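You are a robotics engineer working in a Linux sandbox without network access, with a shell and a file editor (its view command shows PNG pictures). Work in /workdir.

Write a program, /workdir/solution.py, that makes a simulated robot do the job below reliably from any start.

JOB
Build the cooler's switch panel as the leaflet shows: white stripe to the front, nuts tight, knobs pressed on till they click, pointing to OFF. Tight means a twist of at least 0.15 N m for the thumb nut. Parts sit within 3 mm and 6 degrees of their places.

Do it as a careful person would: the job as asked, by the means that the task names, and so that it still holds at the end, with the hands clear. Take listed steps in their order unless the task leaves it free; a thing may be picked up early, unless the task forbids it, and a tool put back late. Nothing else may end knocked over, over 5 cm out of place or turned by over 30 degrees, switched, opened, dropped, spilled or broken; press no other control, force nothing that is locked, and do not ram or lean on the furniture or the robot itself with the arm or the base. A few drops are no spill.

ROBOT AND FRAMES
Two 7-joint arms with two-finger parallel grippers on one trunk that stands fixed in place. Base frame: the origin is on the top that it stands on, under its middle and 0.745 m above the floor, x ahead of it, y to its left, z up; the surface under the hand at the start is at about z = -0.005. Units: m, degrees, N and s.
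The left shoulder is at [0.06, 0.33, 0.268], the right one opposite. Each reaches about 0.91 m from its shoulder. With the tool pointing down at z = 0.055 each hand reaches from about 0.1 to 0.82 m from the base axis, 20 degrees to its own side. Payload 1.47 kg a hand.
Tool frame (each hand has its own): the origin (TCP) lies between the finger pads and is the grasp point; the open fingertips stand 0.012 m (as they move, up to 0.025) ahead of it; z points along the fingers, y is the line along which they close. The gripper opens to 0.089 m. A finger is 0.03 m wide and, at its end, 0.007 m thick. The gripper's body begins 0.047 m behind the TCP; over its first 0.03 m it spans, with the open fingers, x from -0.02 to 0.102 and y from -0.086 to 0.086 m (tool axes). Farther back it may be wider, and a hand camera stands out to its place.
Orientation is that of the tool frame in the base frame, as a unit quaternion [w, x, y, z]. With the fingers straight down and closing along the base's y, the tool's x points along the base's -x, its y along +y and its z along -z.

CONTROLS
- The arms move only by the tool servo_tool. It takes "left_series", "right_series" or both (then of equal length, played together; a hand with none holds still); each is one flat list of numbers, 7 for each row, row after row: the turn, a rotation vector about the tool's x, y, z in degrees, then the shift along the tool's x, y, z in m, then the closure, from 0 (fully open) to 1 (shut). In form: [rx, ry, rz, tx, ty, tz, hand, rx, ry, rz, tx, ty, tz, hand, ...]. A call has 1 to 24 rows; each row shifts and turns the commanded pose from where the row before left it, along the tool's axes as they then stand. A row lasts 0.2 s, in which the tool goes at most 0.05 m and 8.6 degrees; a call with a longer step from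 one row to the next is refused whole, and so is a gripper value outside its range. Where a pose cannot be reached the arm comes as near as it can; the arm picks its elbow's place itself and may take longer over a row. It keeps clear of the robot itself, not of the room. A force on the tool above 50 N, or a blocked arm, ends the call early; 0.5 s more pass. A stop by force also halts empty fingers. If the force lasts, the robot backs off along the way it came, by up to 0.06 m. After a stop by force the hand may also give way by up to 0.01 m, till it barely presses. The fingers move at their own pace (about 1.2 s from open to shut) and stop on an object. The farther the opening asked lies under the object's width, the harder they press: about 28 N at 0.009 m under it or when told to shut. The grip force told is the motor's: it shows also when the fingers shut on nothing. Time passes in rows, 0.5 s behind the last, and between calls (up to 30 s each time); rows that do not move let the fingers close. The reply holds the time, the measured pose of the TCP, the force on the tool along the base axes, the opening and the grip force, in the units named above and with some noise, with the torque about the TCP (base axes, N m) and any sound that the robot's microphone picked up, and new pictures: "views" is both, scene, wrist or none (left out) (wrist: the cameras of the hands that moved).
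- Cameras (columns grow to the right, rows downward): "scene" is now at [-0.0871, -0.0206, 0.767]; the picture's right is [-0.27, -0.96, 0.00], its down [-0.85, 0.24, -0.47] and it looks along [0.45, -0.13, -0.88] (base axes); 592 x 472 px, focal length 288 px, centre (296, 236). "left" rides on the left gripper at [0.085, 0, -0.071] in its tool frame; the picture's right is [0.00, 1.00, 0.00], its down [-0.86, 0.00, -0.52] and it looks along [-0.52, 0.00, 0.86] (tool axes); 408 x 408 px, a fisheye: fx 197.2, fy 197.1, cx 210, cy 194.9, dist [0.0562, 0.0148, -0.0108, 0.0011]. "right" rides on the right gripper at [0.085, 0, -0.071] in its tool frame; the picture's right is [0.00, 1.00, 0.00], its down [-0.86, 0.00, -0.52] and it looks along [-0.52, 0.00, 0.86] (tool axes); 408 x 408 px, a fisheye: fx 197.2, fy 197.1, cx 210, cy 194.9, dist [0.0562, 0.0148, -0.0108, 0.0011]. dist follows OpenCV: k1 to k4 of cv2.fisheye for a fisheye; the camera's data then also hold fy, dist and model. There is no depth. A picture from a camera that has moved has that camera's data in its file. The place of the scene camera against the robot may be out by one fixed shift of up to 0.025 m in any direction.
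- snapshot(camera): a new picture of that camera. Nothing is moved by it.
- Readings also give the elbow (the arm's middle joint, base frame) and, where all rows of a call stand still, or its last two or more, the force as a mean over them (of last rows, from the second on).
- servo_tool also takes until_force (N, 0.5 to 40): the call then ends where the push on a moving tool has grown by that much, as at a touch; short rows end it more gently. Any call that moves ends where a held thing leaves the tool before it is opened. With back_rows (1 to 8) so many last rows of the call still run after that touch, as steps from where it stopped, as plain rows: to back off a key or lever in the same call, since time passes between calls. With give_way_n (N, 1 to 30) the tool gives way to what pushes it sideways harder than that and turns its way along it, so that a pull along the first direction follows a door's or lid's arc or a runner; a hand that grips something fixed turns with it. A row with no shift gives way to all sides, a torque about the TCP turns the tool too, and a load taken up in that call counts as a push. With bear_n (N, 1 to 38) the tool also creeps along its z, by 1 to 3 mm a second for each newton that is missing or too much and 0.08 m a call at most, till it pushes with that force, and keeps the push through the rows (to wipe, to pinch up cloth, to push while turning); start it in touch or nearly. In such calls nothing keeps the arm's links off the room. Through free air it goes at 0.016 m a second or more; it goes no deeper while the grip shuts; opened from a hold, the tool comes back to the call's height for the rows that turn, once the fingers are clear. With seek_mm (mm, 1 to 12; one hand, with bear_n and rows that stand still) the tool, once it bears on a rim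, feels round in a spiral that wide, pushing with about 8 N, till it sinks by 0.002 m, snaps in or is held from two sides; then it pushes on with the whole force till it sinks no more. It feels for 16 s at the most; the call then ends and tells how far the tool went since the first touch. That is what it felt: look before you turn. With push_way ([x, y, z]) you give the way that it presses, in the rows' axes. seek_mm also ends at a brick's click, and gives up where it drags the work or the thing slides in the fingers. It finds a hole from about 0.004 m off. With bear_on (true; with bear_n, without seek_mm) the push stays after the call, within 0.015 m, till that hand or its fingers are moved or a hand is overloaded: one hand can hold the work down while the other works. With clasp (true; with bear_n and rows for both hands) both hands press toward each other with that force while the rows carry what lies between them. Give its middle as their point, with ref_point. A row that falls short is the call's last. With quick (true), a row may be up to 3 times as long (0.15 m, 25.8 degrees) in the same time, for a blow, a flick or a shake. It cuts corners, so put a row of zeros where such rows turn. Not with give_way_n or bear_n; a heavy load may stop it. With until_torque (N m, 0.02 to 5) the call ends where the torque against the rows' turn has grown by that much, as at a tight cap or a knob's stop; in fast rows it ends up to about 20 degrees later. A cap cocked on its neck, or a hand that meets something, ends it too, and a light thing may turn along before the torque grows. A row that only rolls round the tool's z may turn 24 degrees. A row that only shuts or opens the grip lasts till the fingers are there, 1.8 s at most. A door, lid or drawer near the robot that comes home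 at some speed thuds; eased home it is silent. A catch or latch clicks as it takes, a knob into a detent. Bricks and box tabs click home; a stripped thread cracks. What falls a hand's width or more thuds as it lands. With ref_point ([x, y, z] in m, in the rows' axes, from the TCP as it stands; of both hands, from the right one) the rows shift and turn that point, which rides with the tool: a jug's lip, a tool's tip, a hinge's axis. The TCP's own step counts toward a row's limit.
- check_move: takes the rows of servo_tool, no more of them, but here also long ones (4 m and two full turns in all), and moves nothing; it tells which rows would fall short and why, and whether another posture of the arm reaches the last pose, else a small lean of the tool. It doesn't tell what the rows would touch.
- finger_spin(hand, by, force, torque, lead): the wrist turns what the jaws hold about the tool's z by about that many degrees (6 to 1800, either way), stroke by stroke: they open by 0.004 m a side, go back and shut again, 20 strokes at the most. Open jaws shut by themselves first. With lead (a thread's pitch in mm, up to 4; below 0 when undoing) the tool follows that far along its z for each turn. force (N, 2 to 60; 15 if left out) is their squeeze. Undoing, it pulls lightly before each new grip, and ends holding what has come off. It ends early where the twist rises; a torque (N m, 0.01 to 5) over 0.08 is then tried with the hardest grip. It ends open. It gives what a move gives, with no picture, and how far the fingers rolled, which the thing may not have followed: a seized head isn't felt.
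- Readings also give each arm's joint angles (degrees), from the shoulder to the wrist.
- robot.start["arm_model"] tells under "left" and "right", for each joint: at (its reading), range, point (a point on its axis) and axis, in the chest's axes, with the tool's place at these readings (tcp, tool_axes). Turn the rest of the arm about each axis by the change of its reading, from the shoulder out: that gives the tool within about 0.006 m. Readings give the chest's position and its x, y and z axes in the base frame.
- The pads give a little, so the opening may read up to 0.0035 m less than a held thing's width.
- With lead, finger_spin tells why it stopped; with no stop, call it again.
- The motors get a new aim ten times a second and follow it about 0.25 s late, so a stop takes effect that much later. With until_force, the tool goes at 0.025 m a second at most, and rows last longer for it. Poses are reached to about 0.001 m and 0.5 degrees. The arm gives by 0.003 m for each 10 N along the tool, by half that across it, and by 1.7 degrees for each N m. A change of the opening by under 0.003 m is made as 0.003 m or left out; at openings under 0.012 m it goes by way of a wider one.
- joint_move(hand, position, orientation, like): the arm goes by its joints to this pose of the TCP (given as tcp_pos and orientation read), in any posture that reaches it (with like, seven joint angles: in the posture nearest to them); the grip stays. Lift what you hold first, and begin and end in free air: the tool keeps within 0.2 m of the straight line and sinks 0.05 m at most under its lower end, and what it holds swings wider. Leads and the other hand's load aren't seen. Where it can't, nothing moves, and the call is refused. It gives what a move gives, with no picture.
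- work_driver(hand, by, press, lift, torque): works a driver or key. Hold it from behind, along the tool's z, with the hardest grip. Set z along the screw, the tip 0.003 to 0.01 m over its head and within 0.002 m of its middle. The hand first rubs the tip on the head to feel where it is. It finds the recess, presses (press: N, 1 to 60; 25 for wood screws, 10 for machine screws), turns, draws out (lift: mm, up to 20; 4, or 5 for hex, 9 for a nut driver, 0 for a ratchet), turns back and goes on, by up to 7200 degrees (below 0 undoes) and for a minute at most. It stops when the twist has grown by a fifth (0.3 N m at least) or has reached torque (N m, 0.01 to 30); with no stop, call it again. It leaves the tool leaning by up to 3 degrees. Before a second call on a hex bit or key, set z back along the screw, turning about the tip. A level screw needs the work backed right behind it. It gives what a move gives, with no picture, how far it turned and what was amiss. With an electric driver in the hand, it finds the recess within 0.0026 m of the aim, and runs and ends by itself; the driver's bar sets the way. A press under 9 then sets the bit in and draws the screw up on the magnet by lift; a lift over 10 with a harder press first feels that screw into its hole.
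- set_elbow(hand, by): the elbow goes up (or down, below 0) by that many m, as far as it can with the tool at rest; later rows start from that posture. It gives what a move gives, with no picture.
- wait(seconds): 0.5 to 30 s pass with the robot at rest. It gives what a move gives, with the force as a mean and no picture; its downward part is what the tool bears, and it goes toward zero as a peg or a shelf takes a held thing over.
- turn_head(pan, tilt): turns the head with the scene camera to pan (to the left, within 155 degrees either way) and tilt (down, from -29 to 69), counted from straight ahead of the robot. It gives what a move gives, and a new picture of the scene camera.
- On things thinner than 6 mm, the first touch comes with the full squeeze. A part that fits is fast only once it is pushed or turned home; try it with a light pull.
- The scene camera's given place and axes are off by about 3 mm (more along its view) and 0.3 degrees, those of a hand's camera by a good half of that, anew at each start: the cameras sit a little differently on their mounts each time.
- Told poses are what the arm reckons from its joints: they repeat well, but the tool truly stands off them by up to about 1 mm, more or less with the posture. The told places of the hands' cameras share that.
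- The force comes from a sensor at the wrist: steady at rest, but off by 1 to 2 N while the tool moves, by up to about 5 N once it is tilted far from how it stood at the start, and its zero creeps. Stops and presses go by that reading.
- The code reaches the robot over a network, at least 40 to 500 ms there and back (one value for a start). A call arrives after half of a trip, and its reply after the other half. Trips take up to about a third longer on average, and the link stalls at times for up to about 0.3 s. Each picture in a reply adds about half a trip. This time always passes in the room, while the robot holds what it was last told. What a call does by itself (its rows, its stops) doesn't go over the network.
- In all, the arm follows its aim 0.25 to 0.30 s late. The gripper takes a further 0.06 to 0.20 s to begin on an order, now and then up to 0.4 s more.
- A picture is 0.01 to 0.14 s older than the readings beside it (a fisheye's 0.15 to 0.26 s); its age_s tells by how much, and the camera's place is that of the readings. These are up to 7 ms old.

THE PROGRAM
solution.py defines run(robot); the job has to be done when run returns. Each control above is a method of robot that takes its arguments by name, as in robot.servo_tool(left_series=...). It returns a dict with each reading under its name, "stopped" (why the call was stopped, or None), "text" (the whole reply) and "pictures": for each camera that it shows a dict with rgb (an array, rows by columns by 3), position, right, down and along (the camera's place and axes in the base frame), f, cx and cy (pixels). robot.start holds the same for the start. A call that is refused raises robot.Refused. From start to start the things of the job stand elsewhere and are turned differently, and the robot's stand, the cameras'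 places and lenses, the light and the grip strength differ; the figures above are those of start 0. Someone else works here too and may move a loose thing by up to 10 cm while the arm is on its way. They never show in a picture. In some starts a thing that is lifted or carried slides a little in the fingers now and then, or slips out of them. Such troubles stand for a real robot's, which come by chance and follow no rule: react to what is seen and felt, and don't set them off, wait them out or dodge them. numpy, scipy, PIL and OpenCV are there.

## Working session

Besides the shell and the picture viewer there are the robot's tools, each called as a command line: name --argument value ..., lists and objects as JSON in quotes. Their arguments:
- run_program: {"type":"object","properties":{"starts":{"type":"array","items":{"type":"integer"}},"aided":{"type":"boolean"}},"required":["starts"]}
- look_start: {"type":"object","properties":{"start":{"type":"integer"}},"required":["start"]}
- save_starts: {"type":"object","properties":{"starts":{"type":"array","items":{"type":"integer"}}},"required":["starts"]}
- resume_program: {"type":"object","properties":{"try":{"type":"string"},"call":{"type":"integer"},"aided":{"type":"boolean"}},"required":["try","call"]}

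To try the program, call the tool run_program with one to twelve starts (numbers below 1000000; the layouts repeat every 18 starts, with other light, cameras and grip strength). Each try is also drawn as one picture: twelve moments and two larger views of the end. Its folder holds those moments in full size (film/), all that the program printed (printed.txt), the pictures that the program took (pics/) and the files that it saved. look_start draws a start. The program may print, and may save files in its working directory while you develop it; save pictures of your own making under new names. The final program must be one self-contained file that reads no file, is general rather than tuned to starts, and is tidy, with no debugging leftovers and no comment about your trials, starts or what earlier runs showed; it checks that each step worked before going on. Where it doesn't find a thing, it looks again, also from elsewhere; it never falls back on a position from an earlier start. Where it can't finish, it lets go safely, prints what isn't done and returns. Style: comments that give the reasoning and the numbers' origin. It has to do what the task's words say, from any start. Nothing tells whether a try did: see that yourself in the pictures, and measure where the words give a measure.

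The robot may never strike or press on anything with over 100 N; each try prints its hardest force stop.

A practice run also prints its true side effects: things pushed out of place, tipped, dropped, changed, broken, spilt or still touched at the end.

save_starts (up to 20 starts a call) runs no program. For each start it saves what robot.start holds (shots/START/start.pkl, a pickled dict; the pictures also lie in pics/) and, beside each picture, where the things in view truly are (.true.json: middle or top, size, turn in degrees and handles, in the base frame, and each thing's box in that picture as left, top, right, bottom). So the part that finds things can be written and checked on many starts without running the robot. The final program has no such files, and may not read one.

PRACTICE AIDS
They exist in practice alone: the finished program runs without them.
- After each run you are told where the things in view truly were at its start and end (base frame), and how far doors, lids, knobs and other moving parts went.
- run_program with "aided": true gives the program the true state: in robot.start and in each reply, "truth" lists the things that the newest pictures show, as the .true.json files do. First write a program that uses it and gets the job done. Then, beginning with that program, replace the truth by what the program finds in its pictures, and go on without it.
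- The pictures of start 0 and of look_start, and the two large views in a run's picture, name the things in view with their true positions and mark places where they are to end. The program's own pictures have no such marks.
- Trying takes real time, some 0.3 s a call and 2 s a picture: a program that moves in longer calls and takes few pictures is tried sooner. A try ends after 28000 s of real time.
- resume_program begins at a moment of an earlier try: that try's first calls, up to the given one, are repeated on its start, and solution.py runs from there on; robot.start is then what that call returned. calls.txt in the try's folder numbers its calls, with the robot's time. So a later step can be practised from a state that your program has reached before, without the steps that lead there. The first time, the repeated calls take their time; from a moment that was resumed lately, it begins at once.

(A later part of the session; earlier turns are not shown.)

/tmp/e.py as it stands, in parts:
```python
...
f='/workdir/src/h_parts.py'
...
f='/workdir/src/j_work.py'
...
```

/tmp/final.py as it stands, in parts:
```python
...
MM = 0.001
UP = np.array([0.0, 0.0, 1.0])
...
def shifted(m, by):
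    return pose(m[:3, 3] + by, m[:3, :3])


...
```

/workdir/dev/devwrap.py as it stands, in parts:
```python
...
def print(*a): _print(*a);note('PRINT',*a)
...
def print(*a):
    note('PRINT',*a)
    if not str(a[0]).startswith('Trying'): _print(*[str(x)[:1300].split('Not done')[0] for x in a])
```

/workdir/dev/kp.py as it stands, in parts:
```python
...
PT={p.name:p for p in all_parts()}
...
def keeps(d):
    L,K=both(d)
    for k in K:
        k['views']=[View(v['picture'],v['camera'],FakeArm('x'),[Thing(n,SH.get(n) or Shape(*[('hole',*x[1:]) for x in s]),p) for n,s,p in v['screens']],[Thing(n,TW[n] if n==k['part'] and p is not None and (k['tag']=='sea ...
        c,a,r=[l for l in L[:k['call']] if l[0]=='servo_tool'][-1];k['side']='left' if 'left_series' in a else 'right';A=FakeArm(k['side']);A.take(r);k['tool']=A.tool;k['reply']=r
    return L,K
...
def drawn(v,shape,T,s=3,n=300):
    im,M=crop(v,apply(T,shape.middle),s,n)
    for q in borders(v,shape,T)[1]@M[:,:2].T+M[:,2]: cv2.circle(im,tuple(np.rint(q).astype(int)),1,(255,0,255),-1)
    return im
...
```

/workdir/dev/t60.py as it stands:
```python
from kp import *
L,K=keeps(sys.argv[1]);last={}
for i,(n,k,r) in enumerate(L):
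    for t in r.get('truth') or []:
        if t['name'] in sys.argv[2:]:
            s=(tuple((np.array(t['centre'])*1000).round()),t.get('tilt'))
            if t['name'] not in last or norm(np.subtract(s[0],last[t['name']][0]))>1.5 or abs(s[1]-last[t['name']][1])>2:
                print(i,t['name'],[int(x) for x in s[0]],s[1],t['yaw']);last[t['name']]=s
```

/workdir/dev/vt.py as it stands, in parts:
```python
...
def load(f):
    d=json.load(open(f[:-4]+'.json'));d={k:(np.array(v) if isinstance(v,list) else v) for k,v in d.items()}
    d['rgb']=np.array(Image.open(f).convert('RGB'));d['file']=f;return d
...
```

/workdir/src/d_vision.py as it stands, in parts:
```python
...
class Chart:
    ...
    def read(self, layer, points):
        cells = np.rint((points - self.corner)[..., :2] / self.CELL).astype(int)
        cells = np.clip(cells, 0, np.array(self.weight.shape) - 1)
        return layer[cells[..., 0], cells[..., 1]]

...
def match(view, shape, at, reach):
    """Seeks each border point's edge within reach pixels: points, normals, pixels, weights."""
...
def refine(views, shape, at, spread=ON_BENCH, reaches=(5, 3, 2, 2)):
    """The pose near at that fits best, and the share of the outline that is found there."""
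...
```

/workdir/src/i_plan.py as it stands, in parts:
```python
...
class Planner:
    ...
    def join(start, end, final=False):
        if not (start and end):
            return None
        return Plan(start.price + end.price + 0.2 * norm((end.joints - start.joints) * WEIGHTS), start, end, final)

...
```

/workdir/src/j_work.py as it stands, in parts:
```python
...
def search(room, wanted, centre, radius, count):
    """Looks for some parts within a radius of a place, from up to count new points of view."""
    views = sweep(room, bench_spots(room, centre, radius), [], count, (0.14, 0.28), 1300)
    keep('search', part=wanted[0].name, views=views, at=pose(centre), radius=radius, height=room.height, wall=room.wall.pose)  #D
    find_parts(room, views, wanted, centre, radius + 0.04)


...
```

```bash
cd /workdir && cat dev/tr.sh dev/n.sh; dev/tr.sh 027; ls runs/027_start127
```

```text
#!/bin/bash
for r in /workdir/runs/$1_*; do grep -E "PRINT Try|seek|twisted|REFUSAL|SHORT" $r/notes.txt | sed -E 's/^\[[0-9]+\/[0-9]+#([0-9]+)\] (PRINT Trying again: )?/\1 /; s/  */ /g' | cut -c1-90 | sed "s/^/${r##*start} /"; done
#!/bin/bash
# usage: n.sh run pattern
grep -hE "$2" /workdir/runs/$1/notes.txt | sed 's/  */ /g; s/\[ /[/g' | sed -E 's/([0-9]\.[0-9]{3})[0-9]+/\1/g' | cut -c1-${3:-170}
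120 162 the fingers shut to 0 mm, which is not the width of the pilot lamp.
120 288 seek [0.1755 1.6394 4.9863] [ 0.4 -0.5 0.2] T[-0.4 -0.2 2.8 y-35.9 l0]
120 490 seek [ 0.3234 -0.5966 0.1855] [-0.1 0.7 0.4] T[0.4 -0.1 2.6 y-0.5 l0]
120 561 seek [-0.0198 -0.2774 0.4677] [-0.6 0. 0. ] T[0.1 0.4 2.3 y0.6 l0]
120 635 seek [ 0.6523 -0.0035 0.9958] [0.4 1.2 0.9] T[-0.4 0.5 1.8 y-0.0 l0]
121 67 the fingers shut to 0 mm, which is not the width of the black switch.
121 285 seek [-1.2665 -1.5497 4.4054] [-0.4 0.1 0.9] T[-0.4 0.4 2.5 y12.0 l0]
121 498 seek [-2.5054 -2.4497 0.0837] [-0.5 -0.6 1.5] T[-0.0 0.2 1.8 y-0.1 l0]
121 563 seek [-2.4884 -1.9081 -0.7145] [-0.6 -0.7 1.7] T[0.7 -0.1 2.6 y0.0 l0]
121 630 seek [-1.7466 -0.6982 -0.099 ] [-0.8 -0.6 1.8] T[-0.1 0.6 2.0 y0.2 l0]
122 480 seek [ 0.3325 0.1828 -0.4661] [0. 0.2 0.7] T[0.6 -0.1 3.0 y0.4 l0]
122 538 seek [0.4765 0.548 0.4675] [-0.1 0.4 0.7] T[-0.6 -0.0 2.0 y0.6 l0]
122 600 seek [-1.588 1.7578 -0.5456] [-0.4 -2.7 9.8] T[-0.2 -0.6 3.1 y0.4 l0]
123 63 SHORT [ 65. 50. 16. 68. 0. 55. 123.] right hand would fall short: row 2, 3 (row 2: the 
123 69 SHORT [ 65. 50. 16. 68. 1. 55. 123.] right hand would fall short: row 3 (row 3: the arm
123 71 the right hand does not reach far enough.
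123 81 SHORT [ 64. 49. 18. 69. -1. 54. -56.] right hand would fall short: row 3 (row 3: the ar
123 83 the right hand does not reach far enough.
123 88 SHORT [ 49. 46. 30. 82. 3. 42. 116.] right hand would fall short: row 3 (row 3: the arm
123 130 the fingers shut to 0 mm, which is not the width of the blue switch.
123 156 the blue switch slipped out of the fingers.
123 246 seek [-0.6568 1.6724 4.7759] [-2. -4.3 10.6] T[0.5 0.4 -3.2 y4.6 l1]
123 247 the fuse holder stops 5 mm too high.
123 607 the pointer knob slipped out of the fingers.
123 701 seek [ 0.3241 0.134 -1.9814] [1.3 0.4 1.2] T[-0.4 0.1 5.0 y-0.3 l0]
124 476 seek [0.1493 1.281 4.2872] [-2.2 -4.1 8.3] T[0.3 -0.1 -2.5 y0.2 l0]
124 477 the pointer knob stops 4 mm too high.
124 515 seek [ 0.1072 -0.3174 0.9951] [-1.4 -0.2 0.9] T[0.3 0.2 1.8 y0.0 l0]
124 578 seek [-0.2777 0.5031 1.3706] [-0.5 -1.1 1.1] T[0.3 -0.7 1.4 y-0.7 l0]
125 71 the black switch slipped out of the fingers.
125 152 REFUSAL joint_move it found no way there; nothing moved
125 153 REFUSAL joint_move it found no way there; nothing moved
125 338 the hand does not get down to the face plate.
125 628 seek [-0.0538 1.5808 -0.2801] [-5.9 -3.7 9. ] T[0.1 0.5 2.1 y-0.3 l0]
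125 692 seek [0.9469 0.1372 0.7515] [-0.6 0.2 0.7] T[-0.1 -1.0 2.1 y-0.4 l0]
125 752 seek [ 0.1205 -1.519 0.0577] [ 0.1 -0.1 -0.2] T[-0.2 -0.1 2.8 y-0.3 l0]
126 35 the fingers shut to 0 mm, which is not the width of the yellow switch.
126 406 seek [ 0.01 -0.6274 4.3758] [-0.7 0.4 1.2] T[0.7 0.1 3.0 y-28.5 l0]
126 572 seek [ 0.269 -0.721 -0.1219] [ 1.8 -1.7 9.3] T[0.8 -0.3 2.4 y-0.4 l0]
127 86 seek [ 0.451 -0.1938 5.9221] [-0.5 0.5 6.2] T[0.5 -0.4 -4.8 y0.3 l1]
127 87 the black switch stops 6 mm too high.
127 88 the black switch slipped out of the fingers.
127 126 the face plate slipped out of the fingers.
127 216 stopped in row 3 (left hand): the force on the tool passed its limit at 54 N (the read
127 242 the black switch slipped out of the fingers.
127 339 no hand can bring what looks like the black switch to its seat.
127 461 seek [ 0.478 1.0818 -0.9687] [-0.7 0.3 0.6] T[0.6 0.7 2.0 y112.9 l1]
127 525 the capacitor stops 16 mm too high.
127 538 the capacitor stops 16 mm too high.
127 854 seek [-1.2214 -0.8857 1.1789] [3.4 5.2 5.5] T[-0.2 -0.1 1.7 y-0.2 l1]
127 915 seek [-0.1755 0.5563 1.2314] [-0.5 -0.2 0.9] T[0.0 -1.0 1.7 y0.0 l0]
127 953 SHORT [73. 52. 8. 64. -5. 49. -7.] left hand would fall short: row 2 (row 2: the arm w
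128 236 seek [-0.6614 -1.0676 5.0978] [ 2. -0.9 10. ] T[-0.3 0.4 -4.0 y0.3 l0]
128 237 the face plate stops 5 mm too high.
128 581 seek [ 0.2782 0.2354 -1.2467] [-0.3 0.9 0.9] T[0.3 0.5 1.5 y0.4 l0]
129 68 the black switch slipped out of the fingers.
129 244 the fingers shut to 0 mm, which is not the width of the capacitor.
129 433 seek [0.2229 0.0162 4.5338] [ 0.5 -0.3 0.9] T[-0.0 -1.3 2.5 y14.9 l0]
129 532 seek [-4.242 2.6512 1.0003] [ 1. -1.8 1.4] T[1.3 -1.2 2.1 y0.4 l1]
129 595 seek [-0.9759 0.2997 0.7317] [ 0. -0.7 1.7] T[0.7 -0.5 2.3 y-0.3 l0]
129 658 seek [-0.0128 0.2583 -1.3437] [-0.3 -0.4 1.6] T[0.8 -0.6 3.4 y-0.2 l1]
130 227 the hand does not get down to the face plate.
130 519 seek [-0.4786 -1.4721 0.8636] [ 0.6 -0.9 0.1] T[0.6 -0.4 1.9 y0.5 l0]
130 643 seek [-0.9798 0.6743 0.5436] [ 0.2 -1.2 0.4] T[0.9 -0.2 2.2 y0.4 l0]
131 173 the fingers shut to 0 mm, which is not the width of the pilot lamp.
131 631 seek [0.0403 0.1229 0.4469] [-0.2 0.1 1.2] T[0.4 -0.2 2.0 y1.1 l0]
calls.txt
film
film.png
log.pkl
notes.txt
pics
printed.txt
solution.py
```

```bash
cd /workdir && awk -F'#' '{split($2,a,"]"); if (a[1]>=60 && a[1]<=400) print}' runs/027_start127/notes.txt | grep -vE "\] (move|sweep|cand)" | sed 's/  */ /g; s/\[ /[/g' | sed -E 's/([0-9]\.[0-9]{3})[0-9]+/\1/g' | cut -c1-230 | head -70
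```

```text
[130/401#65] measure black switch 2 0.558 0 <[259.4 291.2 -8.7] y91.4 l0.0> 0.496 0.916 T[0.8 -0.1 1.7 y-0.4 l0]
[137/404#70] grip black switch 0.026 [-0.665 0.299 -0.064 ] [0. 0. 0.2]
[148/415#76] seat 2 0.795 <[-0.3 0.4 0.4] y-0.0 l0.0>
[154/420#83] settled [0.169 0.024 -0.322] 0.393 -0.222
[156/422#84] touch 3 [-0.449 0.006 5.722] [-0.2 -0.3 1. ] T[0.5 -0.0 -4.6 y-0.1 l1]
[158/423#85] touch 8 [-0.349 0.106 5.722] [-0.2 -0.4 0.7] T[0.4 -0.1 -4.6 y-0.1 l1]
[175/440#86] seek [0.451 -0.193 5.922] [-0.5 0.5 6.2] T[0.5 -0.4 -4.8 y0.3 l1]
[176/442#87] PRINT Trying again: the black switch stops 6 mm too high.
[178/443#88] PRINT Trying again: the black switch slipped out of the fingers.
[193/530#97] found black switch 0.294 <[114.2 42.3 -8.5] y5.2 l0.0> T[189.2 -135.4 -11.5 y-78.2 l132]
[193/531#97] PLAN black switch left 240.9 True <[3.2 -0. 38.1] y-0.0 l165.0> [78. -20. -13. 157. 14. 48. 62.] [71. 14. -4. 117. -4. 63. -17.]
[233/556#104] measure black switch 2 0.127 0 <[111. 38.8 -8.5] y118.1 l0.0> 4.688 112.9 T[195.6 -125.8 -11.5 y168.9 l132]
[247/645#112] found black switch 0.374 <[306.5 -73.1 22.7] y-175.2 l130.4> T[-5.0 -3.4 -42.7 y102.2 l132]
[247/651#112] PLAN face plate right 27.47 False <[0. 0. 30.4] y180.0 l180.0> [51. 7. -0. 129. 0. 44. -40.] [56. 68. 2. 31. -2. 82. -4.]
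[289/674#119] measure face plate 2 0.411 0 <[351.3 24.1 -8.6] y-89.2 l0.0> 0.563 0.190 T[0.8 -0.1 1.6 y0.2 l0]
[297/680#124] grip face plate 0.058 [0.625 -0.457 -0.190] [-0.1 0.5 0.7]
[300/684#126] PRINT Trying again: the face plate slipped out of the fingers.
[302/687#127] PLAN black switch left 123.4 False <[-0.6 -15.9 11.5] y-90.0 l49.6> [56. 13. 3. 122. -1. 46. -25.] [60. -1. 20. 139. 0. 42. -5.]
[316/696#135] measure black switch 2 0.322 0 <[305.1 -74.8 22.7] y-160.7 l130.4> 2.203 14.54 T[-6.7 -3.5 -42.7 y86.7 l132]
[316/699#135] PLAN black switch left 123.7 False <[-0.6 -15.9 11.5] y-90.0 l49.6> [62. 13. -2. 121. 1. 46. -12.] [73. -1. 7. 139. 0. 42. -20.]
[325/705#141] measure black switch 2 0.267 0 <[305. -75.2 22.7] y-158.5 l130.4> 0.368 2.133 T[-7.0 -3.3 -42.7 y84.5 l132]
[332/710#146] grip black switch 0.033 [0.177 -0.654 0.111] [-0.1 0.6 2. ]
[345/722#157] settled [-0.551 -0.002 -0.244 ] 0.172 0.129
[348/725#158] touch 3 [0.040 -0.163 3.244 ] [-0.4 0.4 0.4] T[-7.8 0.5 -42.9 y86.7 l131]
[350/739#160] PLAN black switch left 385.7 False <[-0.4 -11.7 15. ] y-90.0 l49.6> [73. -1. 7. 139. 0. 42. -20.] [14. -1. 13. 140. 0. 42. 76.]
[369/753#166] measure black switch 2 0.591 0 <[133.1 -33. 5.6] y33.6 l90.0> 27.26 98 T[-0.1 -1.2 -12.6 y-105.6 l90]
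[369/766#166] PLAN black switch left 441 False <[12.9 0. 25. ] y125.6 l90.0> [72. -4. 8. 142. 1. 41. -22.] [40. -1. -12. 139. -0. 42. 16.]
[392/782#172] measure black switch 2 0.585 0 <[129.1 -54. 6.4] y-144.6 l90.0> 21.46 178.2 T[-11.6 -18.0 -13.4 y72.6 l90]
[392/785#172] PLAN black switch right 301 False <[14.5 -0. 39. ] y0.0 l145.0> [41. 63. 60. 76. -32. 122. -153.] [65. 3. 2. 135. 9. 76. 11.]
[410/798#179] measure black switch 2 0.788 0 <[133. -34.9 6.9] y34.4 l90.0> 19.56 179 T[-0.2 0.8 -13.9 y-106.4 l90]
[410/811#179] PLAN black switch left 393.6 False <[12.9 0. 25. ] y-142.1 l90.0> [74. -4. 6. 142. 1. 41. -21.] [49. -1. -22. 139. -1. 42. 17.]
[436/829#186] measure black switch 2 0.564 0 <[128.8 -53.7 6.5] y-146.2 l90.0> 19.29 179.5 T[-11.8 -18.1 -13.5 y74.2 l90]
[436/831#186] PLAN black switch right 280 False <[16.9 -0. 31.4] y-180.0 l125.0> [73. 20. 5. 112. -2. 84. 0.] [97. 56. -39. 77. -21. 76. 117.]
[454/845#194] measure black switch 2 0.808 0 <[132.3 -35.5 6.4] y34.1 l90.0> 18.57 179.7 T[0.6 1.3 -13.4 y-106.1 l90]
[454/857#194] PLAN black switch left 397.7 False <[12.9 0. 25. ] y-144.2 l90.0> [76. -3. 4. 142. 0. 41. -21.] [15. -1. 12. 139. 0. 42. 16.]
[479/874#202] measure black switch 2 0.665 0 <[133. -33.2 5.9] y34.4 l90.0> 2.395 0.336 T[-0.2 -0.9 -12.9 y-106.4 l90]
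[489/880#207] grip black switch 0.026 [-0.505 -0.03 0.897] [-0.4 -0.2 0.2]
[499/892#216] PRINT Trying again: stopped in row 3 (left hand): the force on the tool passed its limit at 54 N (the readings are from after the stop); the commanded pose is now the measured one.
[511/904#226] settled [-0.238 0.101 -0.157] 0.232 -0.036
[513/906#227] touch 3 [0.477 0.347 5.257] [-0.5 0.1 0.6] T[-0.2 -1.1 -18.6 y-137.6 l86]
[516/919#229] PLAN black switch left 427.4 False <[12.9 0. 25. ] y-144.2 l90.0> [65. -1. 15. 139. 0. 42. -21.] [29. -3. -1. 141. -0. 42. 137.]
[533/932#235] measure black switch 2 0.626 0 <[134.6 -50. 6. ] y34.3 l90.0> 0.661 0.193 T[0.2 -1.1 -13.0 y-145.3 l90]
[543/937#240] grip black switch 0.026 [-0.153 -0.224 0.095] [-0.3 0.1 0.9]
[546/941#242] PRINT Trying again: the black switch slipped out of the fingers.
[703/1217#297] found black switch 0.530 <[478.7 671.2 6.2] y-163.3 l90.0> T[-284.2 -762.0 -15.2 y144.3 l96]
[703/1217#297] PLAN black switch left 216.5 False <[-17. 0. 29.7] y0.0 l120.0> [50. 30. -74. 136. 1. 24. -112.] [49. 56. 38. 74. -8. 116. -152.]
[718/1228#305] measure black switch 2 0.061 0 <[484.9 670. 6.3] y48.9 l90.0> 6.309 180 T[-284.1 -760.7 -15.3 y-67.9 l96]
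[744/1335#315] found black switch 0.588 <[205.2 -91.6 9.2] y-18.9 l94.1> T[-0.0 -0.5 -18.2 y-0.1 l96]
[744/1338#315] PLAN black switch left 247.2 False <[6.8 26.1 23.1] y90.0 l85.9> [73. 9. 0. 127. -0. 44. -36.] [74. -1. 6. 140. 0. 42. 31.]
[783/1358#321] measure black switch 2 0.380 0 <[205.1 -90.9 9.2] y-17.2 l94.1> 0.638 1.679 T[-0.4 -0.9 -18.2 y-1.8 l96]
[789/1362#326] grip black switch 0.032 [-0.087 0.061 -0.037] [-0.6 -0.2 0.1]
[800/1374#336] settled [-0.078 -0.351 -0.712] 0.504 0.178
[803/1376#337] touch 3 [0.543 -0.115 0.612] [-0.2 0.2 0.5] T[1.6 0.5 -18.3 y-1.1 l96]
[806/1378#339] PRINT Trying again: no hand can bring what looks like the black switch to its seat.
[823/1423#348] found black switch 0.486 <[115.9 -50.6 4.2] y39.1 l90.0> T[-0.5 0.1 -11.2 y-0.1 l90]
[823/1423#348] PLAN black switch left 197.1 False <[-0. 18.8 29.6] y-90.0 l120.0> [70. 28. 2. 99. 9. 82. 17.] [48. 50. 30. 80. 3. 110. -151.]
[853/1443#354] measure black switch 2 0.668 0 <[114.4 -49. 3.9] y38.8 l90.0> 2.251 0.218 T[1.1 -1.4 -10.9 y0.2 l90]
[863/1449#359] grip black switch 0.03 [-0.100 -1.461 0.516] [0.3 -0.1 0.2]
[874/1460#366] settled [-0.336 0.038 0.097] 0.271 0.053
[876/1463#367] touch 3 [0.309 0.452 -1.039] [0.1 -0.6 0.4] T[0.9 -1.2 2.5 y0.2 l0]
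[879/1465#369] PLAN black switch left 79.5 True <[0. 0. 34.9] y90.0 l180.0> [84. -3. -3. 141. -0. 42. 30.] [67. 5. -2. 132. 0. 43. 68.]
[890/1475#376] measure black switch 2 0.539 0 <[125.5 -65.9 -9. ] y-141.0 l0.0> 1.756 0.052 T[-0.1 -0.9 2.0 y-0.0 l0]
[900/1481#381] grip black switch 0.03 [-0.255 -0.291 0.695] [0. 0. 0.6]
[908/1489#387] seat 2 0.739 <[1.5 1.1 -0.5] y0.0 l0.0>
[914/1495#394] settled [-0.04 0.046 -0.137] 0.174 0.131
[917/1498#395] touch 3 [0.189 0.211 0.037] [-0.3 -0.4 0.9] T[-0.2 -0.8 1.6 y0.2 l0]
```

```bash
cd /workdir && sed -n 205,219p runs/027_start127/calls.txt | cut -c1-330; awk -F'#' '{split($2,a,"]"); if (a[1]>=207 && a[1]<=226) print}' runs/027_start127/notes.txt | sed 's/  */ /g' | cut -c1-200; cat dev/devwrap.py | head -70
```

```text
205 487.3 s servo_tool
206 488.8 s servo_tool
207 490.4 s servo_tool
208 492.6 s joint_move
209 492.7 s check_move
210 493.6 s servo_tool
211 493.6 s check_move
212 495.5 s servo_tool
213 496.7 s servo_tool
214 498.0 s servo_tool
215 499.2 s servo_tool
216 501.2 s servo_tool
217 503.0 s joint_move
218 503.1 s check_move
219 504.0 s servo_tool
[489/880#207] grip black switch 0.0261 [-0.5054 -0.03 0.8974] [-0.4 -0.2 0.2]
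[493/884#209] move left [0.4241 0.1432 0.1115] [ 15. -1. 12. 139. 0. 42. 16.] off 25.05
[499/892#216] PRINT Trying again: stopped in row 3 (left hand): the force on the tool passed its limit at 54 N (the readings are from after the stop); the commanded pose is now the measured one.
[503/896#218] move left [ 0.1298 -0.074 0.1115] [ 65. -1. 15. 139. 0. 42. -21.] off 1.429
[511/904#226] settled [-0.2382 0.1014 -0.1573] 0.232 -0.03669


# ---- development harness (not part of the final program)
import pickle, time, traceback
_LOG=[];_T0=time.time();_NOW=[0.0];_TRUTH={}
def note(*a):
    def f(x):
        if isinstance(x,np.ndarray) and x.shape==(4,4): return f'<{(x[:3,3]*1000).round(1)} y{yaw_of(x):.1f} l{lean_of(x):.1f}>'
        if isinstance(x,(float,np.floating)): return f'{x:.4g}'
        if isinstance(x,np.ndarray): return np.array2string(x,precision=4,suppress_small=True,max_line_width=300)
        if isinstance(x,(list,tuple)): return '('+' '.join(f(i) for i in x)+')'
        return str(x)
    _NOTES.write(f'[{_NOW[0]:.0f}/{time.time()-_T0:.0f}#{len(_LOG)}] '+' '.join(f(x) for x in a)+'\n');_NOTES.flush()
_KEEP=[]
def keep(tag,views,**k):
    _KEEP.append(dict(tag=tag,call=len(_LOG),views=[dict(picture=v.picture,camera=v.camera,centres=v.centres,radii=v.radii,screens=[(t.name,t.shape.solids,t.pose) for t in v.screens],neighbours=[(t.name,t.pose) for t in v.neighbours]) for v in views],**k))
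def true_of(part,at):
    for _,_,r in _LOG[::-1]:
        if r.get('truth'):
            c=[t for t in r['truth'] if t['name']==part.name]
            if not c: return 'T?'
            t=min(c,key=lambda t:norm(t['centre']-at[:3,3]));d=(t['centre']-apply(at,part.shape.middle))*1000
            return f"T[{d[0]:.1f} {d[1]:.1f} {1000*(t['foot_top_z'][0]-at[2,3]):.1f} y{wrap(t['yaw']-yaw_of(at)):.1f} l{t.get('tilt')}]"
    return ''
class _Spy:
    def __init__(s,r): s.r=r;s.start=r.start;s.Refused=r.Refused
    def __getattr__(s,n):
        def call(**k):
            try: r=getattr(s.r,n)(**k)
            except s.r.Refused as e: note('REFUSAL',n,str(e).replace('\n',' ')[:400]);raise
            _NOW[0]=r.get('time',_NOW[0]);_LOG.append((n,k,r));return r
        return call
_run=run;_print=print
def print(*a): _print(*a);note('PRINT',*a)
def run(robot):
    global _NOTES
    _NOTES=open('notes.txt','w');_LOG.append(('start',{},robot.start))
    try: _run(_Spy(robot))
    except Exception: print(traceback.format_exc()[-1200:])
    note('end cpu',time.process_time());pickle.dump((_LOG,_KEEP),open('log.pkl','wb'))
def print(*a):
    note('PRINT',*a)
    if not str(a[0]).startswith('Trying'): _print(*[str(x)[:1300].split('Not done')[0] for x in a])
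```

```bash
cd /workdir && cat > /tmp/q1.py <<'EOF'
import pickle,sys,numpy as np
L,K=pickle.load(open(sys.argv[1]+'/log.pkl','rb'))
for i in range(int(sys.argv[2]),int(sys.argv[3])):
    n,k,r=L[i]
    s=sys.argv[4]
    print(i,n,{a:(np.round(b,3).tolist() if isinstance(b,list) and len(b)<10 else (len(b)//7 if isinstance(b,list) else b)) for a,b in k.items()})
    if n!='check_move': print('    ',r[s+'_tcp_pos'],r[s+'_joint angles'],r[s+'_wrist_force'],r['stopped'], r.get('heard'))
    if len(sys.argv)>5: print(r['text'][:int(sys.argv[5])])
EOF
python /tmp/q1.py runs/027_start127 206 218 left; python dev/t60.py 027_start127 'face plate' 2>&1 | tail -12
```

```text
206 servo_tool {'left_series': [0.0, 0.0, 0.0, 0.0, 0.0, 0.0, 1.0]}
     [0.1285, -0.0573, 0.0179] [71.8, 11.0, 7.7, 145.0, -4.0, 24.2, -17.4] [-0.4, -0.2, 0.2] None None
207 servo_tool {'left_series': 5}
     [0.1288, -0.0583, 0.1118] [70.4, -3.8, 9.6, 142.3, 0.7, 41.5, -20.9] [-0.2, 0.2, -0.5] None None
208 joint_move {'hand': 'left', 'position': [0.424, 0.143, 0.112], 'orientation': [-0.0, 0.995, -0.095, -0.0], 'like': [15.208, -1.085, 11.955, 139.244, 0.337, 41.818, 16.0]}
     [0.4243, 0.1439, 0.1114] [40.2, -0.9, -13.1, 139.0, -0.5, 42.1, 16.8] [-0.2, -0.2, -0.2] None None
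209 check_move {'left_series': [-0.206, 0.25, 0.241, -0.001, 0.001, 0.0, 1.0]}
210 servo_tool {'left_series': [-0.206, 0.25, 0.241, -0.001, 0.001, 0.0, 1.0]}
     [0.4238, 0.1425, 0.1112] [40.3, -1.3, -13.1, 139.6, -0.2, 41.2, 16.5] [-0.5, -0.2, -0.1] None None
211 check_move {'left_series': 4}
212 servo_tool {'left_series': 6}
     [0.4262, 0.1441, 0.0436] [39.2, 9.3, -12.0, 141.1, 3.9, 30.0, 13.2] [-2.6, 3.7, 19.4] None None
213 servo_tool {'left_series': 3}
     [0.4264, 0.1439, 0.0436] [39.2, 9.3, -12.0, 141.1, 3.9, 29.9, 13.3] [-4.9, 6.7, 31.2] None None
214 servo_tool {'left_series': 3}
     [0.4262, 0.1438, 0.0436] [39.4, 9.1, -12.1, 141.6, 3.6, 29.1, 13.7] [-6.5, 11.1, 43.4] None None
215 servo_tool {'left_series': 3}
     [0.4265, 0.1439, 0.0438] [39.2, 9.0, -11.9, 141.6, 3.6, 29.2, 13.7] [-0.8, 0.5, 3.3] stopped in row 3 (left hand): the force on the tool passed its limit at 54 N (the readings are from after the stop); the commanded pose is now the measured one None
216 servo_tool {'left_series': 7}
     [0.4267, 0.144, 0.1116] [39.1, -1.0, -12.1, 139.3, -0.5, 41.2, 16.7] [-0.5, 0.4, -0.5] None None
217 joint_move {'hand': 'left', 'position': [0.13, -0.074, 0.112], 'orientation': [-0.0, -0.637, 0.771, -0.0], 'like': [65.021, -0.961, 15.171, 139.087, 0.377, 41.841, -21.0]}
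     [0.1278, -0.0737, 0.1111] [63.9, -1.1, 16.6, 139.3, 0.1, 41.6, -20.8] [-0.4, 0.4, -0.1] None None
212 face plate [394, 76, 6] 0 -96.0
215 face plate [392, 76, 6] 0 -96.0
536 face plate [394, 78, 6] 0 -96.0
606 face plate [393, 79, 99] 0 -96.0
607 face plate [253, -67, 98] 0 -86.0
609 face plate [252, -69, 98] 0 -86.0
611 face plate [252, -69, 50] 0 -86.0
616 face plate [253, -69, 17] 0 -86.0
674 face plate [251, -68, 17] 0 -86.0
711 face plate [253, -69, 17] 0 -86.0
795 face plate [252, -67, 17] 0 -86.0
799 face plate [253, -69, 17] 0 -86.0
```

```bash
cd /workdir && ls runs | sed 's/_.*//' | uniq -c | tr '\n' ' '; df -h . | tail -1; cat > /tmp/q2.py <<'EOF'
import pickle,sys,numpy as np,glob,re,os
for d in sorted(glob.glob('runs/02[0-7]_*')):
    if not os.path.exists(d+'/log.pkl'): continue
    N=open(d+'/notes.txt').read().split('\n')
    hits=[(i,l) for i,l in enumerate(N) if 'too high' in l]
    if not hits: continue
    L,K=pickle.load(open(d+'/log.pkl','rb'))
    for i,l in hits:
        p=[x for x in N[max(i-3,0):i] if '] seek' in x]
        if not p: print(d[5:],l.split('again: the')[1],'NO SEEK',re.findall(r'T\[.*\]',N[i-1]));continue
        c=int(re.search(r'#(\d+)',p[-1]).group(1))
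        r=L[c-1][2]
        print(d[5:],l.split('again: the')[1],re.findall(r'T\[.*\]',p[-1]),(r['stopped'] or '')[22:150])
EOF
python /tmp/q2.py
```

```text
      1 002       1 003       1 004       1 005       1 006       1 007       1 008       1 009       4 010      12 011       4 012      12 013       4 014       2 017       2 018      12 019      12 020      12 021      12 022      12 023       8 024       4 025       8 026      12 027 /dev/vda        252G   14G   68G  18% /
021_start79  yellow switch stops 13 mm too high. NO SEEK ['T[-0.3 -0.0 -35.5 y-0.8 l117]']
021_start79  yellow switch stops 12 mm too high. NO SEEK ['T[0.3 -0.3 -34.8 y-0.3 l116]']
021_start79  yellow switch stops 15 mm too high. NO SEEK ['T[0.3 0.4 -37.2 y0.4 l116]']
021_start79  yellow switch stops 13 mm too high. NO SEEK ['T[-0.9 -1.4 -36.2 y-1.0 l117]']
022_start83  black switch stops 7 mm too high. ['T[0.3 -1.2 -5.6 y0.3 l2]'] 
023_start102  face plate stops 3 mm too high. ['T[0.5 -0.0 -1.5 y-0.1 l1]'] 
023_start102  face plate stops 3 mm too high. ['T[0.6 0.2 -2.1 y0.4 l2]']  hand): it sank and bears again, or is held from two sides; the commanded pose is now the measured one
023_start102  face plate stops 3 mm too high. ['T[0.6 -0.2 -1.7 y-0.4 l1]']  hand): it sank and bears again, or is held from two sides; the commanded pose is now the measured one
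023_start102  face plate stops 7 mm too high. ['T[1.4 0.1 -6.6 y0.3 l4]'] 
023_start102  face plate stops 3 mm too high. ['T[1.0 0.0 -1.6 y0.3 l2]'] t hand): it sank and bears again, or is held from two sides; the commanded pose is now the measured one
023_start92  black switch stops 4 mm too high. ['T[-5.4 -5.1 0.8 y179.8 l1]'] 
024_start104  face plate stops 11 mm too high. ['T[1.2 -0.4 -9.7 y-0.2 l4]']  hand): it sank and bears again, or is held from two sides; the commanded pose is now the measured one
024_start104  face plate stops 11 mm too high. ['T[0.7 -0.7 -10.2 y0.2 l4]'] t hand): it sank and bears again, or is held from two sides; the commanded pose is now the measured one
024_start106  blue switch stops 5 mm too high. ['T[-0.7 0.5 -4.5 y-0.2 l1]'] 
024_start106  capacitor stops 6 mm too high. ['T[-1.2 -1.2 2.1 y-49.3 l90]'] 
024_start106  capacitor stops 7 mm too high. ['T[1.0 1.5 1.3 y-19.7 l89]'] 
024_start106  capacitor stops 7 mm too high. ['T[-2.0 -1.3 1.3 y81.2 l90]'] t hand): it sank and bears again, or is held from two sides; the commanded pose is now the measured one
024_start108  black switch stops 6 mm too high. ['T[-0.2 -0.1 -5.3 y0.5 l0]'] 
024_start108  capacitor stops 3 mm too high. ['T[1.0 -0.7 -2.0 y0.1 l2]'] 
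024_start108  face plate stops 12 mm too high. ['T[0.8 -0.9 -10.4 y0.3 l5]']  hand): it sank and bears again, or is held from two sides; the commanded pose is now the measured one
024_start108  face plate stops 13 mm too high. ['T[0.7 -1.1 -10.3 y-0.0 l4]']  hand): it sank and bears again, or is held from two sides; the commanded pose is now the measured one
024_start108  blue switch stops 4 mm too high. ['T[0.6 -1.4 -3.0 y0.4 l1]'] 
024_start110  face plate stops 10 mm too high. ['T[0.1 -0.2 -9.7 y-0.4 l4]'] t hand): it sank and bears again, or is held from two sides; the commanded pose is now the measured one
024_start110  face plate stops 12 mm too high. ['T[-0.2 1.2 -10.3 y0.3 l5]'] 
025_start106  face plate stops 10 mm too high. ['T[-0.2 0.2 -2.3 y-0.0 l1]']  hand): it sank and bears again, or is held from two sides; the commanded pose is now the measured one
025_start106  face plate stops 13 mm too high. ['T[-0.7 0.0 0.5 y0.4 l1]'] 
025_start107  face plate stops 19 mm too high. ['T[0.2 -0.1 -0.4 y-0.1 l1]']  hand): it sank and bears again, or is held from two sides; the commanded pose is now the measured one
025_start107  face plate stops 12 mm too high. ['T[0.4 0.7 -10.3 y-0.1 l4]']  hand): it sank and bears again, or is held from two sides; the commanded pose is now the measured one
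026_start118  yellow switch stops 4 mm too high. ['T[0.8 -0.1 -2.3 y-0.1 l0]'] 
027_start123  fuse holder stops 5 mm too high. ['T[0.5 0.4 -3.2 y4.6 l1]'] 
027_start124  pointer knob stops 4 mm too high. ['T[0.3 -0.1 -2.5 y0.2 l0]'] 
027_start127  black switch stops 6 mm too high. ['T[0.5 -0.4 -4.8 y0.3 l1]'] 
027_start127  capacitor stops 16 mm too high. NO SEEK ['T[-0.3 -0.5 12.0 y0.2 l0]']
027_start127  capacitor stops 16 mm too high. NO SEEK ['T[-0.2 -1.0 11.9 y-0.2 l1]']
027_start128  face plate stops 5 mm too high. ['T[-0.3 0.4 -4.0 y0.3 l0]'] 
```

```bash
cd /workdir && cat > /tmp/q3.py <<'EOF'
import pickle,sys,numpy as np,glob,re,os
for d in sorted(glob.glob('runs/027_*')):
    N=open(d+'/notes.txt').read().split('\n')
    L,K=pickle.load(open(d+'/log.pkl','rb'))
    name=None
    for i,l in enumerate(N):
        if '] grip' in l: name=' '.join(l.split()[2:4])
        if '] seek' in l and ('knob' not in name or 'high' in N[i+1]):
            c=int(re.search(r'#(\d+)',l).group(1))
            r=L[c-1][2]
            t=[x for x in r['text'].split('\n') if not re.match(r'(left_|right_|chest|head|time)',x)]
            print(d[10:],name,'HIGH' if 'high' in N[i+1] else 'ok',round(r['time']-L[c-2][2]['time'],1),re.findall(r'T\[.*\]',l),' '.join(t)[:330])
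EOF
python /tmp/q3.py
```

```text
tart120 thumb nut ok 7.5 ['T[-0.4 -0.2 2.8 y-35.9 l0]'] left joints allow a turn about the tool's z of: [180.0, -160.0] the left tool went since the first touch: [-0.0001, 0.0018, -0.0003] stopped in row 3 (left hand): it sank and bears again, or is held from two sides; the commanded pose is now the measured one
tart121 thumb nut ok 2.9 ['T[-0.4 0.4 2.5 y12.0 l0]'] right joints allow a turn about the tool's z of: [190.0, -230.0] the right tool went since the first touch: [-0.0013, -0.0016, -0.0109] stopped in row 3 (right hand): it sank and bears again, or is held from two sides; the commanded pose is now the measured one
tart123 fuse holder HIGH 17.4 ['T[0.5 0.4 -3.2 y4.6 l1]'] right joints allow a turn about the tool's z of: [240.0, -150.0] the right tool went since the first touch: [-0.0012, 0.001, -0.0002]
tart124 pointer knob HIGH 17.2 ['T[0.3 -0.1 -2.5 y0.2 l0]'] left joints allow a turn about the tool's z of: [240.0, -110.0] the left tool went since the first touch: [-0.0005, 0.0014, -0.0001]
tart126 thumb nut ok 2.9 ['T[0.7 0.1 3.0 y-28.5 l0]'] right joints allow a turn about the tool's z of: [220.0, -200.0] the right tool went since the first touch: [-0.0006, -0.0012, -0.0107] stopped in row 3 (right hand): it sank and bears again, or is held from two sides; the commanded pose is now the measured one
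tart127 black switch HIGH 17.2 ['T[0.5 -0.4 -4.8 y0.3 l1]'] right joints allow a turn about the tool's z of: [30.0, -320.0] the right tool went since the first touch: [0.0005, -0.0003, -0.0001]
tart127 fuse holder ok 9.5 ['T[0.6 0.7 2.0 y112.9 l1]'] right joints allow a turn about the tool's z of: [230.0, -140.0] the right tool went since the first touch: [0.0003, 0.0009, 0.0] stops so far: 1, the hardest at 54 N stopped in row 3 (right hand): it sank and bears again, or is held from two sides; the commanded pose is now the measured one
tart128 face plate HIGH 17.5 ['T[-0.3 0.4 -4.0 y0.3 l0]'] right joints allow a turn about the tool's z of: [230.0, -190.0] the right tool went since the first touch: [-0.0009, -0.0014, -0.0004]
tart129 thumb nut ok 3.0 ['T[-0.0 -1.3 2.5 y14.9 l0]'] right joints allow a turn about the tool's z of: [190.0, -160.0] the right tool went since the first touch: [-0.0005, -0.0001, -0.0113] stopped in row 3 (right hand): it sank and bears again, or is held from two sides; the commanded pose is now the measured one
```

```bash
cd /workdir && cat dev/kp.py; sed -n 1,25p dev/t88.py
```

```text
from rp import *
SH={p.name:p.shape for p in all_parts()};SH.update(chassis=CHASSIS,mast=MAST,pillar=PILLAR,footplate=FOOTPLATE)
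BODY=[(n,pose(s*[1,1,0])) for n in ('footplate','pillar') for s in SHOULDER.values()]+[('mast',pose())]
PT={p.name:p for p in all_parts()}
for k in PT: PT[k].shape=SH[k]
TW={p.name:p.shape for p in all_parts()}
def keeps(d):
    L,K=both(d)
    for k in K:
        k['views']=[View(v['picture'],v['camera'],FakeArm('x'),[Thing(n,SH.get(n) or Shape(*[('hole',*x[1:]) for x in s]),p) for n,s,p in v['screens']],[Thing(n,TW[n] if n==k['part'] and p is not None and (k['tag']=='search' or norm((p-k.get('prior',k['at']))[:3,3])>0.015) else SH[n],p) for n,p in v['neighbours']+(BODY if v['neighbours'] and v['neighbours'][-1][0]!='mast' else [])],v['centres'],v['radii']) for v in k['views']]
        c,a,r=[l for l in L[:k['call']] if l[0]=='servo_tool'][-1];k['side']='left' if 'left_series' in a else 'right';A=FakeArm(k['side']);A.take(r);k['tool']=A.tool;k['reply']=r
    return L,K
def crop(v,P,s=3,n=300):
    uv=v.project(P);M=np.array([[s,0,n/2-uv[0]*s],[0,s,n/2-uv[1]*s]]);return cv2.warpAffine(np.ascontiguousarray(v.picture['rgb']),M,(n,n),flags=cv2.INTER_CUBIC),M
def drawn(v,shape,T,s=3,n=300):
    im,M=crop(v,apply(T,shape.middle),s,n)
    for q in borders(v,shape,T)[1]@M[:,:2].T+M[:,2]: cv2.circle(im,tuple(np.rint(q).astype(int)),1,(255,0,255),-1)
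    return im
def true_at(L,call,name,near=None):
    for l in L[:call][::-1]:
        c=[t for t in truths([l]) if t['name']==name]
        if c: return min(c,key=lambda t:norm(t['centre']-near) if near is not None else 0)
from sb import *
from multiprocessing import Pool
def one(f):
    room,V,p,k,t=load_search(f);p.dropped='/V/' not in f;t0=time.time();N=[];lib.note=lambda *a:N.append(a)
    find_parts(room,V,[p],k['at'][:3,3],k['radius']+0.04)
    inside=t is not None and np.abs(np.array(t['centre'])-k['at'][:3,3])[:2].max()<k['radius']+0.02
    if p.pose is None: return f,inside,'none',0,0,0,time.time()-t0,''
    d=norm(t['centre']-p.middle) if t else 9;dt=time.time()-t0;plan=''
    if p.perched and d<0.012: pl=Planner(room,p).aside();plan=f'P {pl and round(pl.price)}'
    return f,inside,'ok' if d<0.012 else 'WRONG',N[-1][2],d*1000,(t and t.get('tilt'),round(lean_of(p.pose))),dt,plan
if __name__=='__main__':
    F,idx=files(2);F=[f for f in F if idx[f][0]=='capacitor']+sorted(glob.glob('/tmp/V/*'))
    with Pool(2) as P: res=P.map(one,F,1)
    for r in res:
        if r[0][5]=='S' and (r[1] or r[2]!='none') or r[0][5]=='V' and (r[2]!='ok' or r[3]<0.4): print(r[0][5:10],r[0][16:-4],int(r[1]),r[2],f'{r[3]:.2f} d{r[4]:.0f}',r[5],f'{r[6]:.0f}s',r[7])
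    print(collections.Counter(r[0][5]+r[2] for r in res))
```

```bash
cd /workdir/dev && cat > t90.py <<'EOF'
from kp import *
import glob,os,re,pickle
out=[]
for d in sorted(glob.glob('/workdir/runs/02[2-7]_*')):
    if not os.path.exists(d+'/log.pkl') or 'too high' not in open(d+'/notes.txt').read(): continue
    L,K=keeps(d)
    N=open(d+'/notes.txt').read().split('\n')
    for k in K:
        if k['tag']!='stuck': continue
        l=[x for x in N if f"#{k['call']}]" in x and 'too high' in x][0];i=N.index(l)
        short=int(re.search(r'stops (\d+)',l).group(1))
        T=re.findall(r'T\[.*\]',N[i-1])
        p=PT[k['part']];v=k['views']
        sc=[refine(v,p.shape,shifted(k['at'],-z*MM*UP),(0.0005,0.0005,0.0005,0,0,0),(1.5,))[1] for z in range(0,15,2)]
        a,q=max((refine(v,p.shape,shifted(k['at'],-z*MM*UP),(0,0,0.01,0,0,0),(3,2,1.5)) for z in (0,short/2,short)),key=lambda f:f[1])
        print(d[14:],k['part'][:8],short,T,np.round(sc,2),'slid',round((k['at']-a)[2,3]*1000,1),round(q,2))
        out.append(drawn(v[0],p.shape,a,2.5,240))
n=8;out+=[np.zeros_like(out[0])]*(-len(out)%n)
cv2.imwrite('/tmp/stuck.png',np.vstack([np.hstack(out[i:i+n]) for i in range(0,len(out),n)])[...,::-1])
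EOF
python t90.py
```

```text
Traceback (most recent call last):
  File "/workdir/dev/t90.py", line 6, in <module>
    L,K=keeps(d)
        ~~~~~^^^
  File "/workdir/dev/kp.py", line 8, in keeps
    L,K=both(d)
        ~~~~^^^
  File "/workdir/dev/rp.py", line 7, in both
    L=pickle.load(open(glob.glob(f'/workdir/runs/{d}')[-1]+'/log.pkl','rb'));return L if isinstance(L,tuple) else (L,[])
                       ~~~~~~~~~~~~~~~~~~~~~~~~~~~~~~~^^^^
IndexError: list index out of range
```

```bash
cd /workdir/dev && sed -i 's/L,K=keeps(d)/L,K=keeps(d[14:])/' t90.py && python t90.py
```

```text
022_start83 black sw 7 ['T[0.3 -1.2 -5.6 y0.3 l2]'] [0.14 0.13 0.16 0.22 0.28 0.11 0.17 0.11] slid 6.5 0.24
023_start102 face pla 3 ['T[0.5 -0.0 -1.5 y-0.1 l1]'] [0.5  0.25 0.06 0.   0.   0.   0.   0.  ] slid -1.2 0.41
023_start102 face pla 3 ['T[0.6 0.2 -2.1 y0.4 l2]'] [0.6  0.35 0.   0.   0.   0.   0.   0.  ] slid -2.1 0.62
023_start102 face pla 3 ['T[0.6 -0.2 -1.7 y-0.4 l1]'] [0.8  0.45 0.27 0.   0.   0.   0.   0.  ] slid -1.3 0.74
023_start102 face pla 7 ['T[1.4 0.1 -6.6 y0.3 l4]'] [0.35 0.19 0.12 0.07 0.11 0.14 0.   0.  ] slid -0.1 0.35
023_start102 face pla 3 ['T[1.0 0.0 -1.6 y0.3 l2]'] [0.19 0.41 0.12 0.15 0.   0.   0.   0.06] slid 1.7 0.36
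023_start92 black sw 4 ['T[-5.4 -5.1 0.8 y179.8 l1]'] [0.39 0.18 0.17 0.15 0.16 0.1  0.21 0.09] slid -0.1 0.38
024_start104 face pla 11 ['T[1.2 -0.4 -9.7 y-0.2 l4]'] [0.42 0.17 0.13 0.11 0.   0.   0.   0.  ] slid -0.6 0.43
024_start104 face pla 11 ['T[0.7 -0.7 -10.2 y0.2 l4]'] [0.56 0.24 0.18 0.1  0.   0.12 0.   0.  ] slid -1.5 0.57
024_start106 blue swi 5 ['T[-0.7 0.5 -4.5 y-0.2 l1]'] [0.14 0.21 0.37 0.37 0.21 0.26 0.24 0.17] slid 4.7 0.32
024_start106 capacito 6 ['T[-1.2 -1.2 2.1 y-49.3 l90]'] [0.4  0.32 0.29 0.   0.04 0.2  0.16 0.  ] slid 2.7 0.45
024_start106 capacito 7 ['T[1.0 1.5 1.3 y-19.7 l89]'] [0.31 0.09 0.48 0.22 0.29 0.   0.18 0.24] slid 3.8 0.46
024_start106 capacito 7 ['T[-2.0 -1.3 1.3 y81.2 l90]'] [0.15 0.3  0.14 0.2  0.34 0.31 0.   0.  ] slid 8.8 0.31
024_start108 black sw 6 ['T[-0.2 -0.1 -5.3 y0.5 l0]'] [0.35 0.27 0.22 0.28 0.45 0.15 0.17 0.19] slid 7.4 0.4
024_start108 capacito 3 ['T[1.0 -0.7 -2.0 y0.1 l2]'] [0.15 0.47 0.73 0.14 0.   0.   0.18 0.18] slid 3.4 0.78
024_start108 face pla 12 ['T[0.8 -0.9 -10.4 y0.3 l5]'] [0.19 0.35 0.13 0.14 0.   0.   0.   0.  ] slid 2.4 0.37
024_start108 face pla 13 ['T[0.7 -1.1 -10.3 y-0.0 l4]'] [0.5  0.57 0.43 0.23 0.19 0.2  0.11 0.  ] slid 2.3 0.58
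024_start108 blue swi 4 ['T[0.6 -1.4 -3.0 y0.4 l1]'] [0.23 0.22 0.36 0.47 0.26 0.29 0.28 0.23] slid 6.4 0.43
024_start110 face pla 10 ['T[0.1 -0.2 -9.7 y-0.4 l4]'] [0.44 0.54 0.13 0.08 0.04 0.   0.   0.  ] slid 1.0 0.51
024_start110 face pla 12 ['T[-0.2 1.2 -10.3 y0.3 l5]'] [0.19 0.38 0.29 0.38 0.29 0.18 0.16 0.13] slid 1.7 0.38
025_start106 face pla 10 ['T[-0.2 0.2 -2.3 y-0.0 l1]'] [0.74 0.39 0.22 0.17 0.16 0.2  0.14 0.  ] slid -0.3 0.74
025_start106 face pla 13 ['T[-0.7 0.0 0.5 y0.4 l1]'] [0.68 0.31 0.16 0.1  0.15 0.   0.   0.  ] slid -1.1 0.61
025_start107 face pla 19 ['T[0.2 -0.1 -0.4 y-0.1 l1]'] [0.74 0.39 0.19 0.1  0.13 0.14 0.12 0.14] slid -0.3 0.66
025_start107 face pla 12 ['T[0.4 0.7 -10.3 y-0.1 l4]'] [0.68 0.6  0.48 0.24 0.12 0.09 0.   0.  ] slid -1.4 0.63
026_start118 yellow s 4 ['T[0.8 -0.1 -2.3 y-0.1 l0]'] [0.2  0.21 0.24 0.18 0.19 0.16 0.14 0.16] slid 3.9 0.25
027_start123 fuse hol 5 ['T[0.5 0.4 -3.2 y4.6 l1]'] [0.   0.33 0.   0.   0.   0.   0.   0.  ] slid 0.9 0.39
027_start124 pointer  4 ['T[0.3 -0.1 -2.5 y0.2 l0]'] [0.14 0.71 0.83 0.09 0.17 0.11 0.1  0.1 ] slid 3.5 0.8
027_start127 black sw 6 ['T[0.5 -0.4 -4.8 y0.3 l1]'] [0.36 0.25 0.32 0.37 0.47 0.18 0.27 0.16] slid 7.0 0.52
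027_start127 capacito 16 ['T[-0.3 -0.5 12.0 y0.2 l0]'] [0.   0.   0.   0.   0.21 0.25 0.18 0.12] slid 9.2 0.25
027_start127 capacito 16 ['T[-0.2 -1.0 11.9 y-0.2 l1]'] [0.   0.   0.   0.   0.17 0.18 0.13 0.1 ] slid 8.8 0.16
027_start128 face pla 5 ['T[-0.3 0.4 -4.0 y0.3 l0]'] [0.27 0.25 1.   0.75 0.09 0.   0.   0.  ] slid 4.9 0.78
```

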